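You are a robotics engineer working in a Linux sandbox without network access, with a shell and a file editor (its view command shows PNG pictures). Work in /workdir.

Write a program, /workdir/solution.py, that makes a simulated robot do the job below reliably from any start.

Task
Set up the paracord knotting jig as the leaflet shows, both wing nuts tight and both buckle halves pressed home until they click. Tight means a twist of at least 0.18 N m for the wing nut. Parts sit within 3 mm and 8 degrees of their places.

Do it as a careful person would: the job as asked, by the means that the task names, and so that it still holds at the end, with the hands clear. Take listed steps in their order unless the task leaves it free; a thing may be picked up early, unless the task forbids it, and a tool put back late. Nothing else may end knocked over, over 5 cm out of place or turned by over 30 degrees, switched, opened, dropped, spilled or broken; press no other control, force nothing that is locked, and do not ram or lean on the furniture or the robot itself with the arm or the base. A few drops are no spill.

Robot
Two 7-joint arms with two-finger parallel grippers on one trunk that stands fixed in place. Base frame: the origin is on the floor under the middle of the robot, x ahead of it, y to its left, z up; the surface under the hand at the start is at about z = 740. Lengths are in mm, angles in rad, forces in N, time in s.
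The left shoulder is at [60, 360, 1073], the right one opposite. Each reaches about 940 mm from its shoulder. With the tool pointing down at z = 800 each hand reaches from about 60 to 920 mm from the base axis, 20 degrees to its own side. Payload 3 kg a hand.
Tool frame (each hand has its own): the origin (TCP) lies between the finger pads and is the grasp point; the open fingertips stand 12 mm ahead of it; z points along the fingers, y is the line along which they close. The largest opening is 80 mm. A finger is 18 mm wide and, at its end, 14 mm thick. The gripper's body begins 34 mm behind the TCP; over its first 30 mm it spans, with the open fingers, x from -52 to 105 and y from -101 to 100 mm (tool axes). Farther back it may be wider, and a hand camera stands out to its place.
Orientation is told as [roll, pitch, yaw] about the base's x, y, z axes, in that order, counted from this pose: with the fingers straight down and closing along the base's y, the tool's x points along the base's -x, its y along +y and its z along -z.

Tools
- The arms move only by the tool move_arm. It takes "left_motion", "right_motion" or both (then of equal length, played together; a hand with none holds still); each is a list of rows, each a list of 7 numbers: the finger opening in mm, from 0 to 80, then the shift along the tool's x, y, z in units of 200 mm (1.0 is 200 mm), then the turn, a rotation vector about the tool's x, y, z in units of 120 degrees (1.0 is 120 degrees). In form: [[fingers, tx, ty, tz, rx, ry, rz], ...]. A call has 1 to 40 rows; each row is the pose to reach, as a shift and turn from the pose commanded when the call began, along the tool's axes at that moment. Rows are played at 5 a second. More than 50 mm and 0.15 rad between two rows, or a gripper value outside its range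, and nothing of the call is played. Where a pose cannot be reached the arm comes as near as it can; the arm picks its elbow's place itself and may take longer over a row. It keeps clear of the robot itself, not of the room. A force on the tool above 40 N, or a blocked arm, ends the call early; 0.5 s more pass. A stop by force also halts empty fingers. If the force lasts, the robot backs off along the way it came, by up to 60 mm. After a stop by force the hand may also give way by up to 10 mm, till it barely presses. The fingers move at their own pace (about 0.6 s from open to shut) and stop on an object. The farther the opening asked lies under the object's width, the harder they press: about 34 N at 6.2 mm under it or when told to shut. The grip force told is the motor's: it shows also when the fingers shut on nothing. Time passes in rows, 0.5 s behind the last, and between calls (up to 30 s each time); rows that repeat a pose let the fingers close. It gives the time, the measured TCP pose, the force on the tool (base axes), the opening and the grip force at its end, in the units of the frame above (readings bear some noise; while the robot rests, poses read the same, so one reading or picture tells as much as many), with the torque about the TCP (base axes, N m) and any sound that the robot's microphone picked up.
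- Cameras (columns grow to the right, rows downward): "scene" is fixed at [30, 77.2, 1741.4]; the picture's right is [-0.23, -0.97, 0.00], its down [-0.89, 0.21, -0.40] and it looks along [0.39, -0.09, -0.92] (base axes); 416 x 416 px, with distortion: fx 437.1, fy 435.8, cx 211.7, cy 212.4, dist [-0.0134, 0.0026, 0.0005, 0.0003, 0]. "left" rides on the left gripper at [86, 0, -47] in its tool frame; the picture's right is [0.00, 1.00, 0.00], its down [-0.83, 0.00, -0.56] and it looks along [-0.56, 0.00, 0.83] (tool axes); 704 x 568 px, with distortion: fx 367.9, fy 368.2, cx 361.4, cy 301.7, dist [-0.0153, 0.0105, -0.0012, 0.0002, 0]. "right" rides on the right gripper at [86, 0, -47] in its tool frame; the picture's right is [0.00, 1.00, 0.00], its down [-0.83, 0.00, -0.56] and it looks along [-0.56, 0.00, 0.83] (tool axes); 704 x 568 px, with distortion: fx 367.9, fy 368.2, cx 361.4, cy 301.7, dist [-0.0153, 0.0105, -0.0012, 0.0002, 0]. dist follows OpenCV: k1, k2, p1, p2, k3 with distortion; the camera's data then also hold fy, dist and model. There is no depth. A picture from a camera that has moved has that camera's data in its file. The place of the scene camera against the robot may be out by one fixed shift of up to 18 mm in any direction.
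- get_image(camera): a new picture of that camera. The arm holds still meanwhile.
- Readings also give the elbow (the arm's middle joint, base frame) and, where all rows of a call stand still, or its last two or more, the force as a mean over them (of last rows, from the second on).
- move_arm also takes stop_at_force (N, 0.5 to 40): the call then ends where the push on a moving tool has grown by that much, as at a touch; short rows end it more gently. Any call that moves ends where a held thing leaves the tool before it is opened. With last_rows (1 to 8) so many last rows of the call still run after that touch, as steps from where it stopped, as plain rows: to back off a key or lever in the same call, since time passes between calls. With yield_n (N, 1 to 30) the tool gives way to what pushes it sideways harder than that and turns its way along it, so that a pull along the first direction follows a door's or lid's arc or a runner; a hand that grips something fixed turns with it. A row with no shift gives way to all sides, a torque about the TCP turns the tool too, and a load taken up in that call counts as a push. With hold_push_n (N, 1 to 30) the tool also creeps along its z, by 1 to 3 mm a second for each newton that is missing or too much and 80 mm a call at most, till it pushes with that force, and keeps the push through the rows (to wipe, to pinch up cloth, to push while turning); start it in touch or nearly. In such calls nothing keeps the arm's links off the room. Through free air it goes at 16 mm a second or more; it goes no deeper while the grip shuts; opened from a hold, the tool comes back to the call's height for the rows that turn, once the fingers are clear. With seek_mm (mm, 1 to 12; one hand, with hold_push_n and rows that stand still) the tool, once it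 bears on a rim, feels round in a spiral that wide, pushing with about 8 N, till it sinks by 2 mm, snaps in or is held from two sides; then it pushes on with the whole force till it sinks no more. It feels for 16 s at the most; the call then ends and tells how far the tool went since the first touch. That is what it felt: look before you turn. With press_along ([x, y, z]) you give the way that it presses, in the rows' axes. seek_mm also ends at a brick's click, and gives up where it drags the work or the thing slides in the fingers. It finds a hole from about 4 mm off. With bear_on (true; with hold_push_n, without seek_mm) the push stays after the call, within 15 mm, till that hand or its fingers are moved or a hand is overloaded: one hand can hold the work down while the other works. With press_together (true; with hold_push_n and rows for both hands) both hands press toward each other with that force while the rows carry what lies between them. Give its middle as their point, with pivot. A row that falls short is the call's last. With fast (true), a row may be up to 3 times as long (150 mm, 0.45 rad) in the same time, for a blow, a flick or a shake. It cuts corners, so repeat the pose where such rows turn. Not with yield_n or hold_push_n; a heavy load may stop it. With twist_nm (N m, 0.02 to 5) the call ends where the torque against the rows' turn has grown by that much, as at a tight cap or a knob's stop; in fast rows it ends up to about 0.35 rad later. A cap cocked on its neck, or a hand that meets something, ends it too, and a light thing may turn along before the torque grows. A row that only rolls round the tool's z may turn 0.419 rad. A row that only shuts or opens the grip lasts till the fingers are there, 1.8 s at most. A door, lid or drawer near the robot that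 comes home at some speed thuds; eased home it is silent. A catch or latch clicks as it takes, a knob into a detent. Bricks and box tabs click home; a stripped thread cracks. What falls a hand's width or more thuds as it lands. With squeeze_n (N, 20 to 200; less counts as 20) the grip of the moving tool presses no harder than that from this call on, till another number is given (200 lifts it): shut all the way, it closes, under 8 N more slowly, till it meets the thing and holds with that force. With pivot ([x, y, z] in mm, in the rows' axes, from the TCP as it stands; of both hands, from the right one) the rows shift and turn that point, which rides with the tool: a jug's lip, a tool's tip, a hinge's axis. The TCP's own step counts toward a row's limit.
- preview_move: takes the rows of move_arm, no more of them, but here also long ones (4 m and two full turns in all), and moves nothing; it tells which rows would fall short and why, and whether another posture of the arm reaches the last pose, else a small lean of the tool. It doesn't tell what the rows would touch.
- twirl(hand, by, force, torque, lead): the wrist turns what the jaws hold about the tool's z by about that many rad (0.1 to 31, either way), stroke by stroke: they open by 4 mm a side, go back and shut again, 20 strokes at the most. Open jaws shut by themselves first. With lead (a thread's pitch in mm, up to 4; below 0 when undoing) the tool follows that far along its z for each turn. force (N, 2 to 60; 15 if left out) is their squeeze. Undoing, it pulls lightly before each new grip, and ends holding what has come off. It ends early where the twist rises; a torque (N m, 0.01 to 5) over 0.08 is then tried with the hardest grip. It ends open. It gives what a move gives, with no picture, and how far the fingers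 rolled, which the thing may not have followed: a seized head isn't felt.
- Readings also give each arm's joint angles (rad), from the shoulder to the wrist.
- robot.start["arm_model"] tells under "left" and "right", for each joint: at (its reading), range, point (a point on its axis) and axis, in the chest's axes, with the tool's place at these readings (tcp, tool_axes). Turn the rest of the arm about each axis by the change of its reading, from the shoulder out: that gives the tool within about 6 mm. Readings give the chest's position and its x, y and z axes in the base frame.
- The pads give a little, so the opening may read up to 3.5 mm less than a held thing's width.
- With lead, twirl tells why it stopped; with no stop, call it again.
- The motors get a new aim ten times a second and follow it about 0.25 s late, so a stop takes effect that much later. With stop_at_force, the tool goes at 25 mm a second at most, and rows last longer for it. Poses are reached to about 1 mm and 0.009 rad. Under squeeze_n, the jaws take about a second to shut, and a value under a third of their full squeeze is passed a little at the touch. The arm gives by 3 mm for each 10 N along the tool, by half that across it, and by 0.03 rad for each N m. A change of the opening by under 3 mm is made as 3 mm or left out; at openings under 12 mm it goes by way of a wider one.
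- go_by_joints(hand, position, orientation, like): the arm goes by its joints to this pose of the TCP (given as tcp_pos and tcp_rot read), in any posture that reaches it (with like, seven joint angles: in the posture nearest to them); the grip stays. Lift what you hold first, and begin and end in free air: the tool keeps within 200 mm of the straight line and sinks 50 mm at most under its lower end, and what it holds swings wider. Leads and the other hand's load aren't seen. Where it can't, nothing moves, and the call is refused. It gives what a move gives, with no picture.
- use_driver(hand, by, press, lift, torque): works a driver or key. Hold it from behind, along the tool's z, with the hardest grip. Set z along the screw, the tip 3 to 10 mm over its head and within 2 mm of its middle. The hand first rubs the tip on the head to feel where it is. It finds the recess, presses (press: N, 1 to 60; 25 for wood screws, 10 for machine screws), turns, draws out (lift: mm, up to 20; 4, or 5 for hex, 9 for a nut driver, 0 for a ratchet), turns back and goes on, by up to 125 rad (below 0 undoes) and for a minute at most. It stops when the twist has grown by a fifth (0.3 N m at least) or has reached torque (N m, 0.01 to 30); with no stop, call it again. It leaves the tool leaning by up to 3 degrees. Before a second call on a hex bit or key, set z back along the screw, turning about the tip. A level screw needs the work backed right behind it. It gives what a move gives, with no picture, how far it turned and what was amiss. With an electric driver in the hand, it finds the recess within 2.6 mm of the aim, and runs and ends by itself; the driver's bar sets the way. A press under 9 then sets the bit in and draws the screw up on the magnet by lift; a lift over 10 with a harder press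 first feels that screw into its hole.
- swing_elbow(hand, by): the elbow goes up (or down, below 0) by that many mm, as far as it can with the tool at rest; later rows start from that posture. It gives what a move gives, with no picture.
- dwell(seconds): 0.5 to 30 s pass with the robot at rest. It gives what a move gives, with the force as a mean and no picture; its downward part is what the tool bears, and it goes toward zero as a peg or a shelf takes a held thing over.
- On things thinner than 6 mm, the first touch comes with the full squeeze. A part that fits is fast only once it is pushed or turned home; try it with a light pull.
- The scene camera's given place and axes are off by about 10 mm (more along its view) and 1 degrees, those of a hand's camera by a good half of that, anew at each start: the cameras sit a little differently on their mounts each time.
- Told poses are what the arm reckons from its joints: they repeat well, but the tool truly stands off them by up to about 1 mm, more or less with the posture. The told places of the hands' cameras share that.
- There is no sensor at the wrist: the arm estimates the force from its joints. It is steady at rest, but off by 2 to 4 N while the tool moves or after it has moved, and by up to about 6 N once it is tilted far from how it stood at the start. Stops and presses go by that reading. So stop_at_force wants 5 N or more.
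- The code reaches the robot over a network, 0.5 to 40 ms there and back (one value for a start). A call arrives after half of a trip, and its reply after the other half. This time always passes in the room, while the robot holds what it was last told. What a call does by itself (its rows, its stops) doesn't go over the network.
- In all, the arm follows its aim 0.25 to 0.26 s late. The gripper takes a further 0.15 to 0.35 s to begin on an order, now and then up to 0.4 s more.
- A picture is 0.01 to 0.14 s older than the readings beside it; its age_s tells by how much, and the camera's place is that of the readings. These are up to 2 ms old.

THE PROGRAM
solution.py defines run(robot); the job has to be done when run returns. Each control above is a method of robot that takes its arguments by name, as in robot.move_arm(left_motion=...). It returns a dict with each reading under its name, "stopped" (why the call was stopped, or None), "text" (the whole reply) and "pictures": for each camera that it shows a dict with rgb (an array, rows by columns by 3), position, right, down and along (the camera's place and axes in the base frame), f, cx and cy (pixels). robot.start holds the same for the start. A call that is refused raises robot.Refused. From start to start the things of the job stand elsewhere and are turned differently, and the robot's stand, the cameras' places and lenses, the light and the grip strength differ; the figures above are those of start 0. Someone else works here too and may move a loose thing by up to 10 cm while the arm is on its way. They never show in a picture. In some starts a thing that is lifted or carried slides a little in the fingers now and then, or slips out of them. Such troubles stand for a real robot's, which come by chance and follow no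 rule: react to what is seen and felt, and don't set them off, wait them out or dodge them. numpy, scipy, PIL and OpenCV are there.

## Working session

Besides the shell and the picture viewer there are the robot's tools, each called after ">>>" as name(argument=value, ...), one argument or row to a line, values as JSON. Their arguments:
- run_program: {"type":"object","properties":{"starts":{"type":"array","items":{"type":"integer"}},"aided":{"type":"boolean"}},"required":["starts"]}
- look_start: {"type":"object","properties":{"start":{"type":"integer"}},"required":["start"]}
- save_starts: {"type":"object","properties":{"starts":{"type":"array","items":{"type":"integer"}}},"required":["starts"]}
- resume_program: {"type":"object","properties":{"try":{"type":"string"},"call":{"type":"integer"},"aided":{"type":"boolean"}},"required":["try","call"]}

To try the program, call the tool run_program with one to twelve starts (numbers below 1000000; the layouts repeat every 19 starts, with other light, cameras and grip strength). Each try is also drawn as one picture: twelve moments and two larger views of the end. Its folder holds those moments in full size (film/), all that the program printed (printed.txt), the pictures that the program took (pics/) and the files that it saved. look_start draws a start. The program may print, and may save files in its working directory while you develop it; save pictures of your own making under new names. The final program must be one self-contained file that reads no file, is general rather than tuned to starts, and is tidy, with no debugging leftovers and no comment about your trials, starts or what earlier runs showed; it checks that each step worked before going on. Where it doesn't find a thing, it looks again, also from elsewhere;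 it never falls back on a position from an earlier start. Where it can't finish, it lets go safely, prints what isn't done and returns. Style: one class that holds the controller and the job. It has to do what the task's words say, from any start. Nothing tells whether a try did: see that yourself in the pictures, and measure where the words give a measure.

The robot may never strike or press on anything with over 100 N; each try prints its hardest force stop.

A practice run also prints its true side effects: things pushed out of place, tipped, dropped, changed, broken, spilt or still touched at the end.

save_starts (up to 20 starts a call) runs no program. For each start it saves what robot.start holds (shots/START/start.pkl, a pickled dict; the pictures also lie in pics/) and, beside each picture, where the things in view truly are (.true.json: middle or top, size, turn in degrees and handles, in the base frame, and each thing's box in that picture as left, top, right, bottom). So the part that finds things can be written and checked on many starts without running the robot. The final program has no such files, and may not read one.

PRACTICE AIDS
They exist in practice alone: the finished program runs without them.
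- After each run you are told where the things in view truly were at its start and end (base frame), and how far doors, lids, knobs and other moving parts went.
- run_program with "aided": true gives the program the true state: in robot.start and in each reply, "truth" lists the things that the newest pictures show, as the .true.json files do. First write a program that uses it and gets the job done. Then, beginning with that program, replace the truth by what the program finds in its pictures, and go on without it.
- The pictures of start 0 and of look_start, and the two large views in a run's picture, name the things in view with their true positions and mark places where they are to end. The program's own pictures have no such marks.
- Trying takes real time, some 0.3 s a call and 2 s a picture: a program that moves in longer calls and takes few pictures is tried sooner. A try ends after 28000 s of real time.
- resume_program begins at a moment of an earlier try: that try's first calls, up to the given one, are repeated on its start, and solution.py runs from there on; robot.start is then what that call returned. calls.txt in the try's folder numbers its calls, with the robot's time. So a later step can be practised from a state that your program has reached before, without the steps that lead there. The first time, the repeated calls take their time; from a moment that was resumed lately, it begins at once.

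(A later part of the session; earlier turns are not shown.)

```bash
cd /workdir; sed -n 1,420p src/j_job.py
```

```text
# ---------------------------------------------------------------- the robot and the job

class JigSetter:
    """Sets up the knotting jig. A step that goes wrong raises RuntimeError, and is then tried afresh."""

    def __init__(self, robot):
        self.robot, self.reading = robot, robot.start
        self.hands = [Record(name=name, side=side, mount=np.eye(4), mat=None, held=None)
                      for name, side in (("left", 1), ("right", -1))]
        for hand in self.hands:
            hand.aim, hand.opening = self.tool(hand), self.read(hand, "gripper_width")
            hand.camera = inverse(hand.aim) @ told_pose(robot.start["pictures"][hand.name])
        self.scene = Record(board=None, leaflet=None, racks=[], mat=None, mat_half=None)
        self.loose, self.fitted, self.mishaps, self.clicked = [], [], [], False

    # ------------------------------------------------------------ arms

    def read(self, hand, what):
        return self.reading[f"{hand.name}_{what}"]

    def tool(self, hand):
        turn = Rotation.from_euler("xyz", self.read(hand, "tcp_rot")).as_matrix()
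        return pose(self.read(hand, "tcp_pos"), turn @ TOOL_DOWN)

    def other(self, hand):
        return self.hands[hand is self.hands[0]]

    def mishap(self, hand, T, what):
        """Remember that this pose gave trouble, so that later plans shun it. Gives the error to raise."""
        self.mishaps.append((hand.side, T))
        return RuntimeError(what)

    def play(self, hand, poses, **options):
        """Send the tool through these poses, one a row. Tells whether that was stopped."""
        for first in range(0, len(poses), 40):
            batch = poses[first:first + 40]
            rows = [[np.clip(hand.opening, 0, 80), *D[:3, 3] / 200, *turn_of(D) / np.radians(120)] for D in inverse(hand.aim) @ batch]
            self.reading = self.robot.move_arm(**{f"{hand.name}_motion": np.array(rows).tolist()}, **options)
            short = "out of reach" in self.reading["text"]
            hand.aim = self.tool(hand) if short or self.reading["stopped"] or "hold_push_n" in options else batch[-1]
            self.clicked |= bool(re.search("heard.*(snap|click)", self.reading["text"]))
            if short:
                raise self.mishap(hand, poses[-1], f"the {hand.name} arm is at the end of its reach")
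            if self.reading["stopped"]:
                return True
        return False

    def rows(self, hand, targets, speed):
        stops = [hand.aim, *targets]
        return [T for a, b in zip(stops, targets) for T in between(hand.side, a, b, speed / 5, 0.14)]

    def move(self, hand, *targets, speed=220, rest=0, **options):
        """Move through free air, and check that the tool got there."""
        stopped = self.play(hand, self.rows(hand, targets, speed) + [targets[-1]] * rest, **options)
        if stopped or norm(self.tool(hand)[:3, 3] - targets[-1][:3, 3]) > 15:
            hand.aim = self.tool(hand)
            raise self.mishap(hand, targets[-1], f"the {hand.name} hand did not get there: {self.reading['stopped']}")

    def settle(self, hand, target, tolerance=0.7):
        """Bring the tool gently and exactly to a pose nearby."""
        for _ in range(3):
            self.move(hand, target, speed=25, rest=2, stop_at_force=12)
            miss = inverse(target) @ self.tool(hand)
            if norm(miss[:3, 3]) < tolerance and norm(turn_of(miss)) < 0.009:
                return
            hand.aim = self.tool(hand)

    def rise(self, hand, height, speed=100):
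        self.move(hand, moved(hand.aim, Z * height), speed=speed)

    def grip(self, hand, opening):
        hand.opening = max(opening, 0.0)
        self.play(hand, [hand.aim])
        return self.read(hand, "gripper_width")

    def pinches(self, hand):
        """Whether anything keeps the fingers apart."""
        return hand.held is not None and self.read(hand, "gripper_width") > hand.opening + 1

    def holds(self, hand):
        return hand.held is not None and -4.5 < self.read(hand, "gripper_width") - hand.held.width < 2.5

    def obstacles(self, without=None):
        """All that is known to be in the way, as (body, pose)."""
        scene, board = self.scene, self.scene.board
        things = [(RACK, T) for T in scene.racks] + [(STAND, scene.leaflet), (BOARD, board)]
        things += [(body, flat(scene.leaflet[0, 3], board[1, 3], TABLE)) for body in SURROUNDINGS]
        things += [(part.kind.body, board @ part.pose) for part in self.fitted if part is not without]
        return things + [(part.kind.body, part.pose) for part in self.loose if part is not without]

    def bulk(self, hand):
        """The hand and its load, also as far down as it may have slid, as (body, pose in the tool frame)."""
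        if hand.held:
            slid = moved(inverse(hand.held.grip.pose), Z * SLIDE)
            return [(hand_shape(round(hand.held.width)), np.eye(4))] + [(hand.held.kind.body, at) for at in (hand.held.pose, slid)]
        return [(hand_shape(round(hand.opening)), np.eye(4))]

    def travel(self, hand, goal):
        """Move to the goal by the lowest way on which the hand and its load clear everything."""
        start, idle, side = hand.aim, self.other(hand), hand.side
        obstacles = self.obstacles() + [(body, idle.aim @ at) for body, at in self.bulk(idle)]
        room = lambda T: min(gaps(body, T @ at, obstacles).min() for body, at in self.bulk(hand))
        ends = [(T[:2, 3], room(T) - 1, np.array(leeway(side, T)[:2]) - 1) for T in (start, goal)]
        wanted = lambda T: min(18, *(gap + 0.1 * norm(T[:2, 3] - place) for place, gap, _ in ends))
        least = lambda T: np.min([(25, 10), *(spare + 0.2 * norm(T[:2, 3] - place) for place, _, spare in ends)], axis=0)
        ways, (front, middle) = [[start, goal]], self.scene.leaflet[:2, 3]
        for aside, back, rise in product((0, 60), (0, 80, 160, -80), (0, 30, 60, 100, 150)):
            first, last = (moved(T, Y * aside * np.sign(T[1, 3] - middle) * (T[0, 3] > front)) for T in (start, goal))
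            up, over = (moved(T, Z * (max(start[2, 3], goal[2, 3]) + rise - T[2, 3])) for T in (first, last))
            x = max(up[0, 3], over[0, 3]) - back
            across = [moved(T, X * (x - T[0, 3]) * (back < 0 or x < T[0, 3])) for T in (up, over)]
            ways.append([start, first, up, *across, over, last, goal])
        for way in ways if room(goal) > -1 - SLIDE / 2 * bool(hand.held) else []:
            poses = [into_reach(side, T, least(T)) for a, b in zip(way, way[1:]) if not np.allclose(a, b)
                     for T in between(side, a, b, 33, 0.135)]
            if all(room(T) >= wanted(T) for T in poses):
                return self.move(hand, *poses or [goal])
        raise self.mishap(hand, goal, f"no clear way for the {hand.name} hand")

    def park(self, hand):
        """Take the hand out of the way, and put its arm back into an easy posture."""
        place = tool_pose((320, hand.side * 500, 1050))
        if norm(hand.aim[:3, 3] - place[:3, 3]) > 1:
            self.travel(hand, place)
            self.reading = self.robot.go_by_joints(hand=hand.name, position=place[:3, 3].tolist(),
                                                   orientation=[0, 0, 0], like=[0, -0.6, 0, 2.6, 0, 1.0, 0])

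    # ------------------------------------------------------------ looking

    def look(self, hand, opening=None):
        """A picture from the hand's camera, once the arm has come to rest and the fingers are at this opening."""
        hand.opening = opening or hand.opening
        self.play(hand, [hand.aim] * (6 if abs(hand.opening - self.read(hand, "gripper_width")) > 10 else 2))
        picture = self.robot.get_image(camera=hand.name)["pictures"][hand.name]
        tool = pose(self.tool(hand)[:3, 3], told_pose(picture)[:3, :3] @ hand.camera[:3, :3].T)
        view = make_view(picture, tool @ hand.camera, hand.mount)
        view.tool, view.opening = tool, self.read(hand, "gripper_width")
        view.blockers = [(finger_cover(round(view.opening)), tool)]
        mat = mat_colour(view.image)
        view.mat = hand.mat = hand.mat if mat is None else mat
        return view

    def look_at(self, hand, point, distance, yaw=0.0, lean=0.0):
        camera = tool_pose((0, 0, 0), yaw, lean) @ hand.camera
        self.travel(hand, into_reach(hand.side, tool_pose(point - distance * camera[:3, 2] - camera[:3, 3], yaw, lean)))
        return self.look(hand, 80)

    def find_board(self):
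        """Look over the bench with both hands till the board and the leaflet behind it are found."""
        scene, grid = self.scene, make_grid((250, -600), (1000, 600), 4)
        for ahead in (450, 560, 380):
            views = []
            for hand in self.hands:
                self.move(hand, tool_pose((ahead, 25 + hand.side * 190, 1090), lean=-0.3))
                views.append(self.look(hand, 80))
                hand.mount = seat_camera(views[-1])
            score, scene.board = find_slabs(views, BOARD, "light wood", grid, TABLE + BOARD_HEIGHT, 2 * BOARD_HALF)[0]
            scene.leaflet = find_leaflet(views, scene.board)
            self.note("found", score, backing(views, LEAFLET, scene.leaflet), scene.leaflet[:3, 3])
            if score > 0.25 and backing(views, LEAFLET, scene.leaflet) > 0.17:
                return views
        raise RuntimeError("the board and the leaflet were not found")

    def get_bearings(self):
        """Gauge both cameras on the board, and find everything on the bench."""
        scene, views = self.scene, self.find_board()
        for hand, first in zip(self.hands, list(views)):
            self.park(self.other(hand))
            spot = scene.board[:3, 3] + Y * hand.side * 70
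            near = [self.look_at(hand, spot, 220, *angles) for angles in ((0, 0), (0.8, 0), (0, -0.55))]
            hand.mount, scene.board = calibrate(near, scene.board)
            first.camera = first.told @ hand.mount
            views += self.survey_side(hand)
        scene.leaflet = find_leaflet(views, scene.board)
        grid = make_grid(scene.board[:2, 3] - (450, 650), scene.board[:2, 3] + (450, 650), 4)
        scene.mat, scene.mat_half = find_mat(views, grid, TABLE)
        self.take_stock(views)

    def survey_side(self, hand, shift=0.0):
        """Pictures from above of the hand's half of the bench."""
        views = []
        for x, y in ((-130, 40), (-130, 300), (60, 330)):
            place = self.scene.board[:2, 3] + (x + shift, hand.side * (y - shift))
            self.travel(hand, into_reach(hand.side, tool_pose((*place, 970), lean=-0.42)))
            views.append(self.look(hand, 80))
        return views

    def take_stock(self, views, thorough=False):
        """Find the racks and the parts that are still loose."""
        scene, middle = self.scene, self.scene.board[:2, 3]
        for view in views:
            view.blockers.append((LEAFLET, scene.leaflet))
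        racks = find_slabs(views, RACK, "dark wood", make_grid(middle - (330, 520), middle + (280, 520), 4),
                           scene.board[2, 3], 2 * RACK_HALF)
        scene.racks = [T for score, T in racks[:2] if score > 0.42]
        former, self.loose = self.loose, []
        for name in SEARCH_ORDER:
            self.search(views, KINDS[name], middle, (330, 520), thorough)
        for part in former:  # one that did not show this time gets a closer look later
            if self.missing(part.kind) and not overlaps(part, self.loose):
                self.loose.append(part)

    def missing(self, kind):
        held = [hand.held for hand in self.hands if hand.held]
        return kind.count - sum(part.kind is kind for part in self.loose + self.fitted + held)

    def search(self, views, kind, middle, half, thorough):
        """Look for the missing parts of one kind within this distance of the middle."""
        scene, grid = self.scene, make_grid(middle - half, middle + half, 2)
        region = inside(scene.mat, scene.mat_half + 70, grid.places)
        region &= ~inside(scene.leaflet @ pose((90, 0, 0)), (90, 212), grid.places)
        fitted = [Record(kind=part.kind, pose=scene.board @ part.pose) for part in self.fitted]
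        if self.missing(kind):
            self.loose += find_parts(views, kind, self.missing(kind), grid, scene, region, self.loose + fitted, thorough)

    def confirm(self, view, part):
        """Find the part afresh in a near view. Tells whether it still lies as it was thought to."""
        ground = part.pose @ inverse(part.way.pose)
        yaws = yaw_of(ground) + (np.array([0, -0.1, 0.1]) if part.way.period else np.zeros(1))
        ways = [part.way] if part.way.upright else [way for way in part.kind.rests if not way.upright]
        fit = max((lay([view], part.kind, way, *ground[:3, 3], yaws, 5) for way in ways), key=lambda fit: fit.score)
        self.note("confirm", fit.score, (fit.pose - part.pose)[:2, 3], fit.way is part.way)
        if fit.score > 0.3:
            same = part.way.rolled or not fit.way.rolled
            part.way = part.way if same else fit.way
            part.pose = fit.pose @ inverse(fit.way.pose) @ part.way.pose
            return same
        self.loose = [other for other in self.loose if other is not part]
        self.search([view], part.kind, part.pose[:2, 3], (150, 150), True)
        return False

    def gauge_load(self, hand, view):
        """Measure how the part sits in the fingers; it may have slid.

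        One view tells depth poorly, so along its line of sight a small shift is not believed."""
        held, tool, body = hand.held, view.tool, hand.held.kind.body
        near = Record(**{**vars(view), "blockers": [(fingers(view.opening), tool)]})
        slack = np.array([1.0, 0.4, 1.0, 0.004, 0.008, 0.004])
        if held.kind.name == "wing nut" and held.way.upright:
            spins = [held.pose @ flat(0, 0, 0, angle) for angle in np.arange(-12, 13) * 0.04]
            held.pose, slack[5] = max(spins, key=lambda T: support(near, body, tool @ T)[0]), 0.03
        slides = [moved(tool @ held.pose, -Z * drop) for drop in np.arange(2, SLIDE + 6, 0.7)]
        turned = [tool @ pose(Z * drop, Y * angle) @ held.pose for angle in np.arange(-10, 11) * 0.04 for drop in (0, 12)]
        guesses = [(0.0, tool @ held.pose, slack, (5, 4, 3, 2, 1.5))]  # each with its handicap
        guesses += [(0.04, T, slack, (3, 2, 1.5)) for T in sorted(slides, key=lambda T: -support(near, body, T)[0])[:3]]
        guesses += [(0.14, T, slack * [1, 1, 1, 1, 3, 1], (4, 3, 2, 1.5))
                    for _, T in sweep(near, body, turned, 12, tool[:3, [0, 2]].T, 1.5)[:6]]
        fits = [refine([near], body, T, tool, *freedom) for _, T, *freedom in guesses]
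        scores = [support(near, body, T)[0] - guess[0] for T, guess in zip(fits, guesses)]
        fit = fits[np.argmax(scores)]
        shift = (fit @ inverse(held.pose) - tool)[:3, 3]
        sight = unit(apply(fit, held.way.core.mean(0)) - view.camera[:3, 3])
        across = shift - (shift @ sight) * sight
        depth = (shift @ sight) - (norm(across) > 0.9) * sight[2] * across[2] / (1 - sight[2] ** 2)
        self.note("load", max(scores), inverse(tool) @ fit @ inverse(held.pose), depth)
        if max(scores) > 0.25:
            held.pose = inverse(tool) @ moved(fit, -sight * depth * (abs(depth) < 6))
        view.blockers.append((body, tool @ held.pose))

    def gauge_board(self, view):
        """Measure where the board is now; it is light, and slides."""
        known, blockers = self.scene.board, list(view.blockers)
        for span, angles in ((4, [0]), (40, np.arange(-12, 13) * 0.012)):
            for _, T in sweep(view, BOARD, [known @ flat(0, 0, 0, angle) for angle in angles], span, blur=1.5)[:3]:
                view.blockers = blockers + [(part.kind.body, T @ part.pose) for part in self.fitted]
                fit = refine([view], BOARD, T, T, [3, 3, 0, 0, 0, 0.01])
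                score = support(view, BOARD, fit)[0]
                view.blockers = blockers
                self.note("board", score, inverse(known) @ fit)
                if score > 0.45:
                    self.scene.board = fit
                    return
        raise RuntimeError("the board is not where it was")

    def gauge_base(self, view, step):
        """The pose of what the step's part goes on, as this view shows it."""
        self.gauge_board(view)
        base, board = self.base(step), self.scene.board
        view.blockers += [(part.kind.body, board @ part.pose) for part in self.fitted if part is not base]
        view.blockers += [(BOARD, board)] * (base is not None)
        body = base.kind.body if base else only(BOARD, norm(BOARD.points - step.place[:3, 3]) < 85)
        T = board @ base.pose if base else board
        fit = refine([view], body, T, T @ pose(step.place[:3, 3]), [1.0, 1.0, 0.3, 0, 0, 0.01 if base else 0.002])
        score = support(view, body, fit)[0]
        self.note("base", score, inverse(T @ step.place) @ fit @ step.place, view)
        return fit if score > 0.25 else T

    def shows(self, view, part):
        """How well the view bears out that a fitted part is in its place; empty where too little of it is in sight."""
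        board, kind = self.scene.board, part.kind
        others = [(other.kind.body, board @ other.pose) for other in self.fitted if other is not part]
        view = Record(**{**vars(view), "blockers": view.blockers[:1] + others + [(BOARD, board)]})
        fit = refine([view], kind.body, board @ part.pose, board @ part.pose, [1, 1, 0.5, 0.01, 0.01, 0.05 * (kind.period > 0)])
        score, share = support(view, kind.body, fit)
        self.note("shows", kind.name, score, share, inverse(board @ part.pose) @ fit, view)
        return [score] * int(share > 0.25)

    def part_at(self, step):
        return next((part for part in self.fitted if part.step is step), None)

    def base(self, step):
        return next((part for part in self.fitted if part.kind.name == step.base), None)

    def goal(self, step):
        """The part's place in the board's frame."""
        return self.base(step).pose @ step.place if self.base(step) else step.place

    # ------------------------------------------------------------ planning

    def hold(self, hand, grip, poses, obstacles, rooms=FINGER_ROOMS, limit=np.inf):
        """The easiest way to come down on a part with this grip, at one of these poses of the part.

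        Its cost is infinite where none is in reach and leaves room for the hand."""
        best, options = Record(cost=limit, hand=hand, grip=grip), []
        for T in poses:
            tool = T @ grip.pose
            cost = max(strain(hand.side, tool), strain(hand.side, above(tool, HOVER))) + 3 * abs(grip.lean)
            for side, U in self.mishaps:
                likeness_ = np.exp(-norm((U - tool)[:2, 3]) / 40 - norm(turn_of(inverse(U) @ tool)) / 0.3)
                cost += 8 * likeness_ * (side == hand.side)
            options.append((cost, T, tool))
        for cost, T, tool in sorted(options, key=lambda option: option[0]):
            for opening in np.minimum(grip.width + np.array(rooms), 80):
                hand_body = hand_shape(round(opening))
                room = gaps(hand_body, tool, obstacles) if cost < best.cost else np.zeros(1)
                total = cost + 4 * np.exp(-room / 4).sum()
                if room.min() > 1.5 and total < best.cost and gaps(hand_body, above(tool, HOVER), obstacles).min() > 5:
                    best.cost, best.pose, best.opening = total, T, opening
        best.cost = best.cost if best.cost < limit else np.inf
        return best

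    def screwing(self, hand, grip, T, obstacles):
        """The hand on a nut at this pose, turned to where a half turn of it can begin."""
        middle = attitude(hand.side, T @ grip.pose)[1]
        stroke = [self.hold(hand, grip, [T @ flat(0, 0, 0, angle - middle)], obstacles, [WING_ROOM])
                  for angle in np.linspace(np.pi / 2, -np.pi / 2, 9)]
        return Record(**{**vars(stroke[0]), "cost": max(option.cost for option in stroke)})

    def fittings(self, step, part=None):
        """The ways to hold the step's part at its place, cheapest first."""
        kind, T = step.kind, self.scene.board @ self.goal(step)
        grips, obstacles = fitting_grips(kind, UPRIGHT_GRIPS[kind.name][1]), nearby(self.obstacles(part), T)
        if kind.name == "wing nut":
            options = [self.screwing(hand, grips[0], T, obstacles) for hand in self.hands]
        else:
            options = [self.hold(hand, grip, T @ turns(kind.period), obstacles, [9.0])
                       for hand in self.hands for grip in grips]
        options = [option for option in options if option.cost < np.inf]
        for option in options:
            option.turn = inverse(T) @ option.pose
            option.cost += 3 * abs(option.grip.lean) + 1.5 * (option.grip.place != grips[0].place)
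        return sorted(options, key=lambda option: option.cost)

    def cheapest(self, part, options, obstacles):
        """The best of these ways (cost so far, hand, grip, details) to take the part."""
        best, poses = Record(cost=np.inf), part.pose @ turns(part.way.period)
        obstacles = nearby(obstacles, part.pose) + [(part.kind.body, part.pose)]
        for cost, hand, grip, details in options:
            if cost < best.cost:
                plan = self.hold(hand, grip, poses @ grip.slant, obstacles, limit=best.cost - cost)
                if plan.cost < np.inf:
                    best = Record(**{**vars(plan), "cost": cost + plan.cost, "fitting": None, "tilt": 0.0, **details})
                    best.part, best.turn = part, inverse(part.pose) @ plan.pose
        return best

    def plan_pick(self, part, fittings, obstacles):
        """The cheapest way to take the part so that it can be fitted: as it stands, handed over, or stood up first."""
        kind, way = part.kind, part.way
        if way.upright:
            options = [(f.cost, f.hand, upright_grip(kind, f.grip.place, f.grip.lean, f.grip.flip, way.seat), {"fitting": f})
                       for f in fittings]
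        elif kind.name == "wing nut":
            options = [(14 * tilt ** 2, hand, grip, {"tilt": tilt})
                       for hand in self.hands for grip, tilt in tipping_grips(way) if not way.rolled]
        else:
            clear = CROSSWISE_GRIPS[kind.name][0][1] + 27 * ("buckle" not in kind.name)
            options = [(f.cost + 0.5 * rank, self.other(f.hand), grip, {"fitting": f})
                       for f in fittings if f.grip.place[1] > clear and abs(f.grip.lean) < 0.2
                       for rank, grip in enumerate(giving_grips(kind))]
        return self.cheapest(part, options, obstacles)

    def plan_carry(self, part, obstacles):
        """The cheapest way to take the part just to put it down elsewhere."""
        options = [(20 * norm(turn_of(grip.slant)), hand, grip, {})
                   for grip in carrying_grips(part.kind, part.way) for hand in self.hands]
        return self.cheapest(part, options, obstacles)

    def free_places(self, kind, way, obstacles):
        """Poses for a part on open ground of the mat or between the end blocks, the roomiest and nearest first."""
        scene = self.scene
        grid = make_grid(scene.board[:2, 3] - 450, scene.board[:2, 3] + 450, 5)
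        shelf = inside(scene.board @ pose((-51, -12, 0)), (50, 37), grid.places)
        free = inside(scene.mat, scene.mat_half - 10, grid.places)
        free &= ~inside(scene.leaflet @ pose((200, 0, 0)), (210, 220), grid.places)
        for body, T in obstacles:
            if not any(body is other for other in SURROUNDINGS):
                free &= ~covers(body, T, grid.places, 0) | shelf & (body is BOARD)
        room = cv2.distanceTransform(free.astype(np.uint8), cv2.DIST_L2, 3) * grid.step
        places, options = grid.places[::4, ::4][free[::4, ::4]], []
        heights = scene.board[2, 3] - BOARD_HEIGHT * ~shelf[::4, ::4][free[::4, ::4]]
        for yaw in np.arange(12 if way.period else 1) * np.pi / 6:
            footprint = apply(flat(0, 0, 0, yaw) @ way.pose, kind.body.sparse[::3])[:, :2]
            clear = sample(room, (places[:, None] + footprint - grid.places[0, 0]) / grid.step)[..., 0].min(1)
            options += [(norm(place - (430, 0)) / 200 + 3 * np.exp(-gap / 25), flat(*place, z, yaw) @ way.pose)
                        for place, z, gap in zip(places, heights, clear) if gap > 12]
        return [T for _, T in sorted(options, key=lambda option: option[0])]

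    def plan_put(self, plan, fittings, obstacles):
        """Where to set the part down so that it can be taken again for fitting. A nut is let go of at a tilt."""
        kind, way, best = plan.part.kind, plan.part.way, Record(cost=np.inf)
        way = kind.standing if plan.tilt or way.upright else kind.lying if way.rolled else way
        let_go = pose(Z * 7 * np.sin(plan.tilt), Y * plan.tilt)
        for count, T in enumerate(self.free_places(kind, way, obstacles)[:3000]):
            spins = turns(2 * np.pi if way.period else 0)
            put = self.hold(plan.hand, plan.grip, T @ spins @ let_go, nearby(obstacles, T), [plan.opening - plan.grip.width],
                            best.cost - 2)
            if put.cost < np.inf:
                put.part = Record(kind=kind, way=way, pose=T)
                put.cost += self.plan_pick(put.part, fittings, obstacles).cost if fittings else 0
                best = min(best, put, key=lambda option: option.cost)
```

```bash
cd /workdir; sed -n 420,760p src/j_job.py
```

```text
                best = min(best, put, key=lambda option: option.cost)
            if best.cost < 8 + count / 40:
                break
        if best.cost == np.inf:
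            raise RuntimeError(f"there is no place to put the {kind.name} down")
        return best

    def plan_fetch(self, step):
        """What to pick up next for this step, and where to put it down if it cannot be fitted from that grip."""
        fittings, parts = self.fittings(step), [part for part in self.loose if part.kind is step.kind]
        if not fittings or not parts:
            raise RuntimeError(f"the {step.kind.name} was not found" if fittings else "its place cannot be reached")
        plan = min((self.plan_pick(part, fittings, self.obstacles(part)) for part in parts), key=lambda p: p.cost)
        detour = fittings[0].cost + (12 if step.kind.name == "wing nut" else 6)
        if plan.cost > detour + 2:
            carry = min((self.plan_carry(part, self.obstacles(part)) for part in parts), key=lambda p: p.cost)
            plan = carry if carry.cost + detour < plan.cost else plan
        if plan.cost == np.inf:
            raise RuntimeError(f"the {step.kind.name} cannot be reached")
        if plan.fitting is None:
            plan.put = self.plan_put(plan, fittings, self.obstacles(plan.part))
        return plan

    # ------------------------------------------------------------ handling

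    def pick(self, plan):
        """Take the part, after a last look at it. Tells False if it is not where it was."""
        hand, part, grip = plan.hand, plan.part, plan.grip
        self.park(self.other(hand))
        hand.opening = min(hand.opening, plan.opening)
        self.travel(hand, above(part.pose @ plan.turn @ grip.pose, HOVER))
        if not self.confirm(self.look(hand, plan.opening), part):
            return False
        target = part.pose @ plan.turn @ grip.pose
        self.settle(hand, above(target, 30))
        if self.play(hand, self.rows(hand, [target], 25), stop_at_force=9) and self.tool(hand)[2, 3] > target[2, 3] + 1.5:
            raise self.mishap(hand, target, f"the fingers met something on the way to the {part.kind.name}")
        self.loose = [other for other in self.loose if other is not part]
        self.take(hand, part, part.pose @ plan.turn, grip)
        self.move(hand, above(target, 22), speed=40)
        self.move(hand, above(target, HOVER - 10), speed=100)
        if not self.holds(hand) and self.pinches(hand):
            self.lower(hand, target, overshoot=0)
        self.check_load(hand)
        return True

    def take(self, hand, part, T, grip):
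        """Shut the fingers on the part at this pose."""
        slip = (inverse(self.tool(hand)) @ T @ grip.pose)[:3, 3] * (1, 0, 1)
        self.grip(hand, grip.width - 9)
        hand.held = Record(kind=part.kind, way=part.way, pose=moved(inverse(grip.pose), slip), width=grip.width, grip=grip)
        if not self.holds(hand):
            self.note("width", self.read(hand, "gripper_width"), hand.held.width, self.tool(hand)[:3, 3])
            raise self.mishap(hand, hand.aim, f"the {hand.name} hand missed the {part.kind.name}")

    def put_down(self, put):
        hand = put.hand
        target = put.pose @ inverse(hand.held.pose)
        self.travel(hand, moved(target, Z * 45))
        self.check_load(hand)
        self.settle(hand, moved(target, Z * (SLIDE + 5)))
        self.lower(hand, moved(target, Z * 0.5), overshoot=0)
        self.release(hand, put.opening)
        self.loose.append(put.part)
        self.rise(hand, 60)

    def hand_over(self, taker, grip):
        """Pass a part that was taken lying to the other hand, which takes it by its head."""
        giver = self.other(taker)
        part = giver.held
        self.travel(giver, tool_pose((max(self.scene.board[0, 3] - 130, 410), 0, 940), taker.side * np.pi / 2, 0.87))
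        self.check_load(giver)
        self.gauge_load(giver, self.look(giver))
        T = min((self.tool(giver) @ part.pose @ turn for turn in turns(np.pi)),
                key=lambda T: strain(taker.side, T @ grip.pose))
        taker.opening = grip.width + 12
        self.travel(taker, T @ grip.pose @ pose(-Z * 70))
        self.settle(taker, T @ grip.pose @ pose(-Z * 25))
        self.move(taker, T @ grip.pose, speed=25, stop_at_force=9)
        self.take(taker, Record(kind=part.kind, way=part.kind.standing), T, grip)
        self.release(giver, part.width + 14)
        self.move(giver, giver.aim @ pose(-Z * 80), speed=100)
        self.park(giver)
        self.check_load(taker)

    def check_load(self, hand):
        if not self.holds(hand):
            self.note("width", self.read(hand, "gripper_width"), hand.held.width, self.tool(hand)[:3, 3])
            raise RuntimeError(f"the {hand.held.kind.name} does not sit in the {hand.name} hand")

    def release(self, hand, opening):
        self.grip(hand, opening)
        hand.held = None

    def lower(self, hand, target, overshoot=3.0, force=7):
        """Let the tool down to the target until it meets something. Tells how far above the target it stays."""
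        self.play(hand, self.rows(hand, [moved(target, -Z * overshoot)], 15), stop_at_force=force)
        return self.tool(hand)[2, 3] - target[2, 3]

    def press(self, hand, force, rows, **options):
        """Press straight down with this force."""
        down = hand.aim[:3, :3].T @ -Z
        self.play(hand, [hand.aim] * rows, hold_push_n=force, press_along=down.tolist(), **options)

    def feel(self, hand, target):
        """Feel round for the hole while pressing down, and go in. Tells how far above the target the tool stays."""
        self.press(hand, 9, 3, seek_mm=2.5)
        return self.tool(hand)[2, 3] - target[2, 3]

    def line_up(self, hand, step, turn):
        """Bring the held part right over its place. Gives the tool's pose for the part in place."""
        target = self.scene.board @ self.goal(step) @ turn @ inverse(hand.held.pose)
        self.travel(hand, moved(target, Z * (step.entry + SLIDE + 5)))
        self.check_load(hand)
        view = self.look(hand)
        self.gauge_load(hand, view)
        target = self.gauge_base(view, step) @ step.place @ turn @ inverse(hand.held.pose)
        if gaps(hand_shape(round(hand.held.width)), target, self.obstacles()).min() < -1 or strain(hand.side, target) == np.inf:
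            raise RuntimeError(f"the {step.kind.name} sits too badly in the fingers")
        self.settle(hand, moved(target, Z * (step.entry + 4)), 0.5)
        return target

    def insert(self, hand, step, turn):
        """Put the held part in its place."""
        for _ in range(3):
            target = self.line_up(hand, step, turn)
            short = self.lower(hand, target)
            self.note("lower", short, (inverse(target) @ self.tool(hand))[:3, 3])
            for _ in range(2):
                if short > step.rest:
                    short = self.feel(hand, target)
                    self.note("feel", short, (inverse(target) @ self.tool(hand))[:3, 3])
            self.check_load(hand)
            if short <= step.rest:
                return target
            self.rise(hand, max(step.entry + 15 - short, 5), speed=40)
        raise RuntimeError(f"the {step.kind.name} does not go into its place")

    def twist(self, hand, start, angle, **options):
        """Turn the nut on to this angle from the start of the stroke. Tells whether it got tight."""
        end = start @ pose(Z * angle / (2 * np.pi) * PITCH, Z * angle)
        while self.play(hand, self.rows(hand, [end], 50), twist_nm=TIGHT, **options):
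            firm = self.play(hand, [hand.aim @ pose(turn=Z * 0.03 * i) for i in range(1, 16)], twist_nm=TIGHT)
            self.note("twist", firm, attitude(hand.side, self.tool(hand))[1])
            if firm or attitude(hand.side, hand.aim)[1] < attitude(hand.side, end)[1]:
                return firm
        return False

    def take_nut(self, hand, start):
        """Shut the fingers on the hub of a nut on its stud; they turn its wings into line. Tells whether they hold it."""
        width = UPRIGHT_GRIPS["wing nut"][0]
        for angle in (0, np.pi / 2):
            self.move(hand, start @ pose(turn=Z * angle), rest=1)
            self.settle(hand, hand.aim)
            if abs(self.grip(hand, width - 9) - width) < 3.5:
                return True
            self.grip(hand, width + WING_ROOM)
        return False

    def screw_down(self, nut, fitting):
        """Run the nut down its stud by half turns till it is tight."""
        hand, step = fitting.hand, nut.step
        for stroke in range(24):
            if stroke % 4 == 0:
                start = self.gauge_base(self.look(hand, fitting.opening), step) @ step.place @ fitting.turn @ fitting.grip.pose
            if not self.take_nut(hand, start):
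                break
            tight = self.twist(hand, start, np.pi)
            self.grip(hand, fitting.opening)
            if tight:
                nut.pose = step.place @ flat(0, 0, 0, yaw_of(inverse(self.scene.board) @ hand.aim @ inverse(fitting.grip.pose)))
                self.note("strokes", stroke)
                return
        self.fitted = [part for part in self.fitted if part is not nut]
        raise RuntimeError("the wing nut does not get tight")

    def click_home(self, hand, target):
        """Press a buckle half onto its mate till it clicks, and take the load off again."""
        for force in (18, 30):
            if not self.clicked:
                self.press(hand, force, 6)
                self.note("press", force, self.clicked, self.tool(hand)[2, 3] - target[2, 3], self.read(hand, "contact_force"))
        self.press(hand, 2, 6)
        self.note("unload", self.tool(hand)[2, 3] - target[2, 3], self.read(hand, "contact_force"))
        if not self.clicked:
            raise RuntimeError(f"the {hand.held.kind.name} does not click")

    # ------------------------------------------------------------ the job

    def fetch(self, step):
        """Get a part for this step into a hand, upright. Gives the way to fit it."""
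        for _ in range(8):
            plan = self.plan_fetch(step)
            self.note("plan", plan)
            if not self.pick(plan):
                continue
            if plan.fitting is None:
                self.put_down(plan.put)
                continue
            if not plan.part.way.upright:
                self.hand_over(plan.fitting.hand, plan.fitting.grip)
            return plan.fitting
        raise RuntimeError(f"no {step.kind.name} could be taken")

    def put_in(self, step):
        """Fetch a part and put it in its place; a nut gets its first half turn. Gives the way it was held."""
        fitting = self.fetch(step)
        hand, self.clicked = fitting.hand, False
        target = self.insert(hand, step, fitting.turn)
        if "buckle" in step.kind.name:
            self.click_home(hand, target)
        hand.held = None
        self.fitted.append(Record(kind=step.kind, pose=self.goal(step) @ fitting.turn, step=step, done=False))
        if step.kind.name == "wing nut":
            self.twist(hand, hand.aim, np.pi, hold_push_n=4)
        self.grip(hand, fitting.opening)
        return fitting

    def go_back_to(self, part):
        """Bring an open hand to a part that is in its place. Gives the way to hold it."""
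        fitting = self.fittings(part.step, part)[0]
        self.park(self.other(fitting.hand))
        fitting.hand.opening = fitting.opening
        self.travel(fitting.hand, moved(fitting.pose @ fitting.grip.pose, Z * 45))
        self.gauge_board(self.look(fitting.hand))
        self.settle(fitting.hand, self.scene.board @ self.goal(part.step) @ fitting.turn @ fitting.grip.pose)
        return fitting

    def do_step(self, step):
        """Do one step of the leaflet, or what is left of it, and look whether the part sits in its place."""
        fitting = self.go_back_to(self.part_at(step)) if self.part_at(step) else self.put_in(step)
        hand, part = fitting.hand, self.part_at(step)
        if step.kind.name == "wing nut":
            self.screw_down(part, fitting)
        part.done = True
        self.rise(hand, 55)
        self.check_places([self.look(hand)], [part])

    def check_places(self, views, parts):
        """Strike off the fitted parts that the views do not show in their places."""
        scores = [[] for _ in parts]
        for view in views:
            self.gauge_board(view)
            for part, found in zip(parts, scores):
                found += self.shows(view, part)
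        gone = [part for part, found in zip(parts, scores) if max(found, default=1) < 0.0]
        self.fitted = [part for part in self.fitted if not any(part is other for other in gone)]
        if gone:
            raise RuntimeError(f"the {gone[0].kind.name} is not in its place")

    def inspect(self):
        """Look at the whole jig from both ends."""
        views = []
        for hand in self.hands:
            self.park(self.other(hand))
            views += [self.look_at(hand, self.scene.board[:3, 3] + (0, hand.side * aside, 30), 230, 0, lean)
                      for aside, lean in ((150, 0), (60, -0.4))]
        self.check_places(views, self.fitted)

    def free_hands(self):
        """Draw both hands back from what they touch, and set down what they hold."""
        for hand in sorted(self.hands, key=self.holds):
            hand.aim, width = self.tool(hand), self.read(hand, "gripper_width")
            if self.holds(hand) or self.pinches(hand) and hand.aim[2, 3] > TABLE + 60 and not self.other(hand).held:
                hand.held.width = width
                self.play(hand, self.rows(hand, [moved(hand.aim, Z * 50)], 40), stop_at_force=12)
            else:
                self.release(hand, max(width + 4, hand.held.width + 6) if hand.held else hand.opening)
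                if hand.aim[2, 3] < TABLE + 250:
                    self.play(hand, self.rows(hand, [hand.aim @ pose(-Z * 50)], 40), stop_at_force=12)
        for hand in sorted(self.hands, key=self.holds):
            if self.holds(hand):
                plan = Record(hand=hand, part=hand.held, grip=hand.held.grip, opening=hand.held.grip.width + 10, tilt=0.0)
                self.put_down(self.plan_put(plan, [], self.obstacles()))
            hand.held = None
            self.park(hand)

    def recover(self, failures):
        """Empty the hands and look for all the loose parts again, each time from other places."""
        self.free_hands()
        views = []
        for hand in self.hands:
            self.park(self.other(hand))
            views += self.survey_side(hand, (0, -35, 15, -70)[failures % 4])
            self.gauge_board(views[-3])
        self.take_stock(views, failures > 1)

    def withdraw(self):
        """Leave the hands empty and clear. Where that fails, a load is set down right under the hand."""
        try:
            self.free_hands()
        except (RuntimeError, self.robot.Refused):
            for hand in self.hands:
                with suppress(RuntimeError, self.robot.Refused):
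                    if self.pinches(hand):
                        self.lower(hand, moved(hand.aim, Z * (TABLE + 15 - hand.aim[2, 3])))
                        self.release(hand, hand.held.width + 10)
                    self.rise(hand, max(900 - hand.aim[2, 3], 0), speed=40)

    def open_steps(self):
        return [step for step in STEPS if not (self.part_at(step) and self.part_at(step).done)]

    def run(self):
        failures, inspected = 0, False
        for _ in range(5 * len(STEPS)):
            try:
                if self.scene.mat is None:
                    self.get_bearings()
                elif failures:
                    self.recover(failures)
                if self.open_steps():
                    self.do_step(self.open_steps()[0])
                else:
                    self.inspect()
                    inspected = True
                failures = 0
            except (RuntimeError, self.robot.Refused) as trouble:
                print(f"Trouble: {trouble}")
                failures += 1
            if inspected or failures == 8:
                break
        if self.scene.leaflet is not None:
            self.withdraw()
        for name in dict.fromkeys(step.kind.name for step in self.open_steps()):
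            print(f"Not done: {name}")
        print("The jig is set up." if inspected else "The job is not finished.")


def run(robot):
    JigSetter(robot).run()
```

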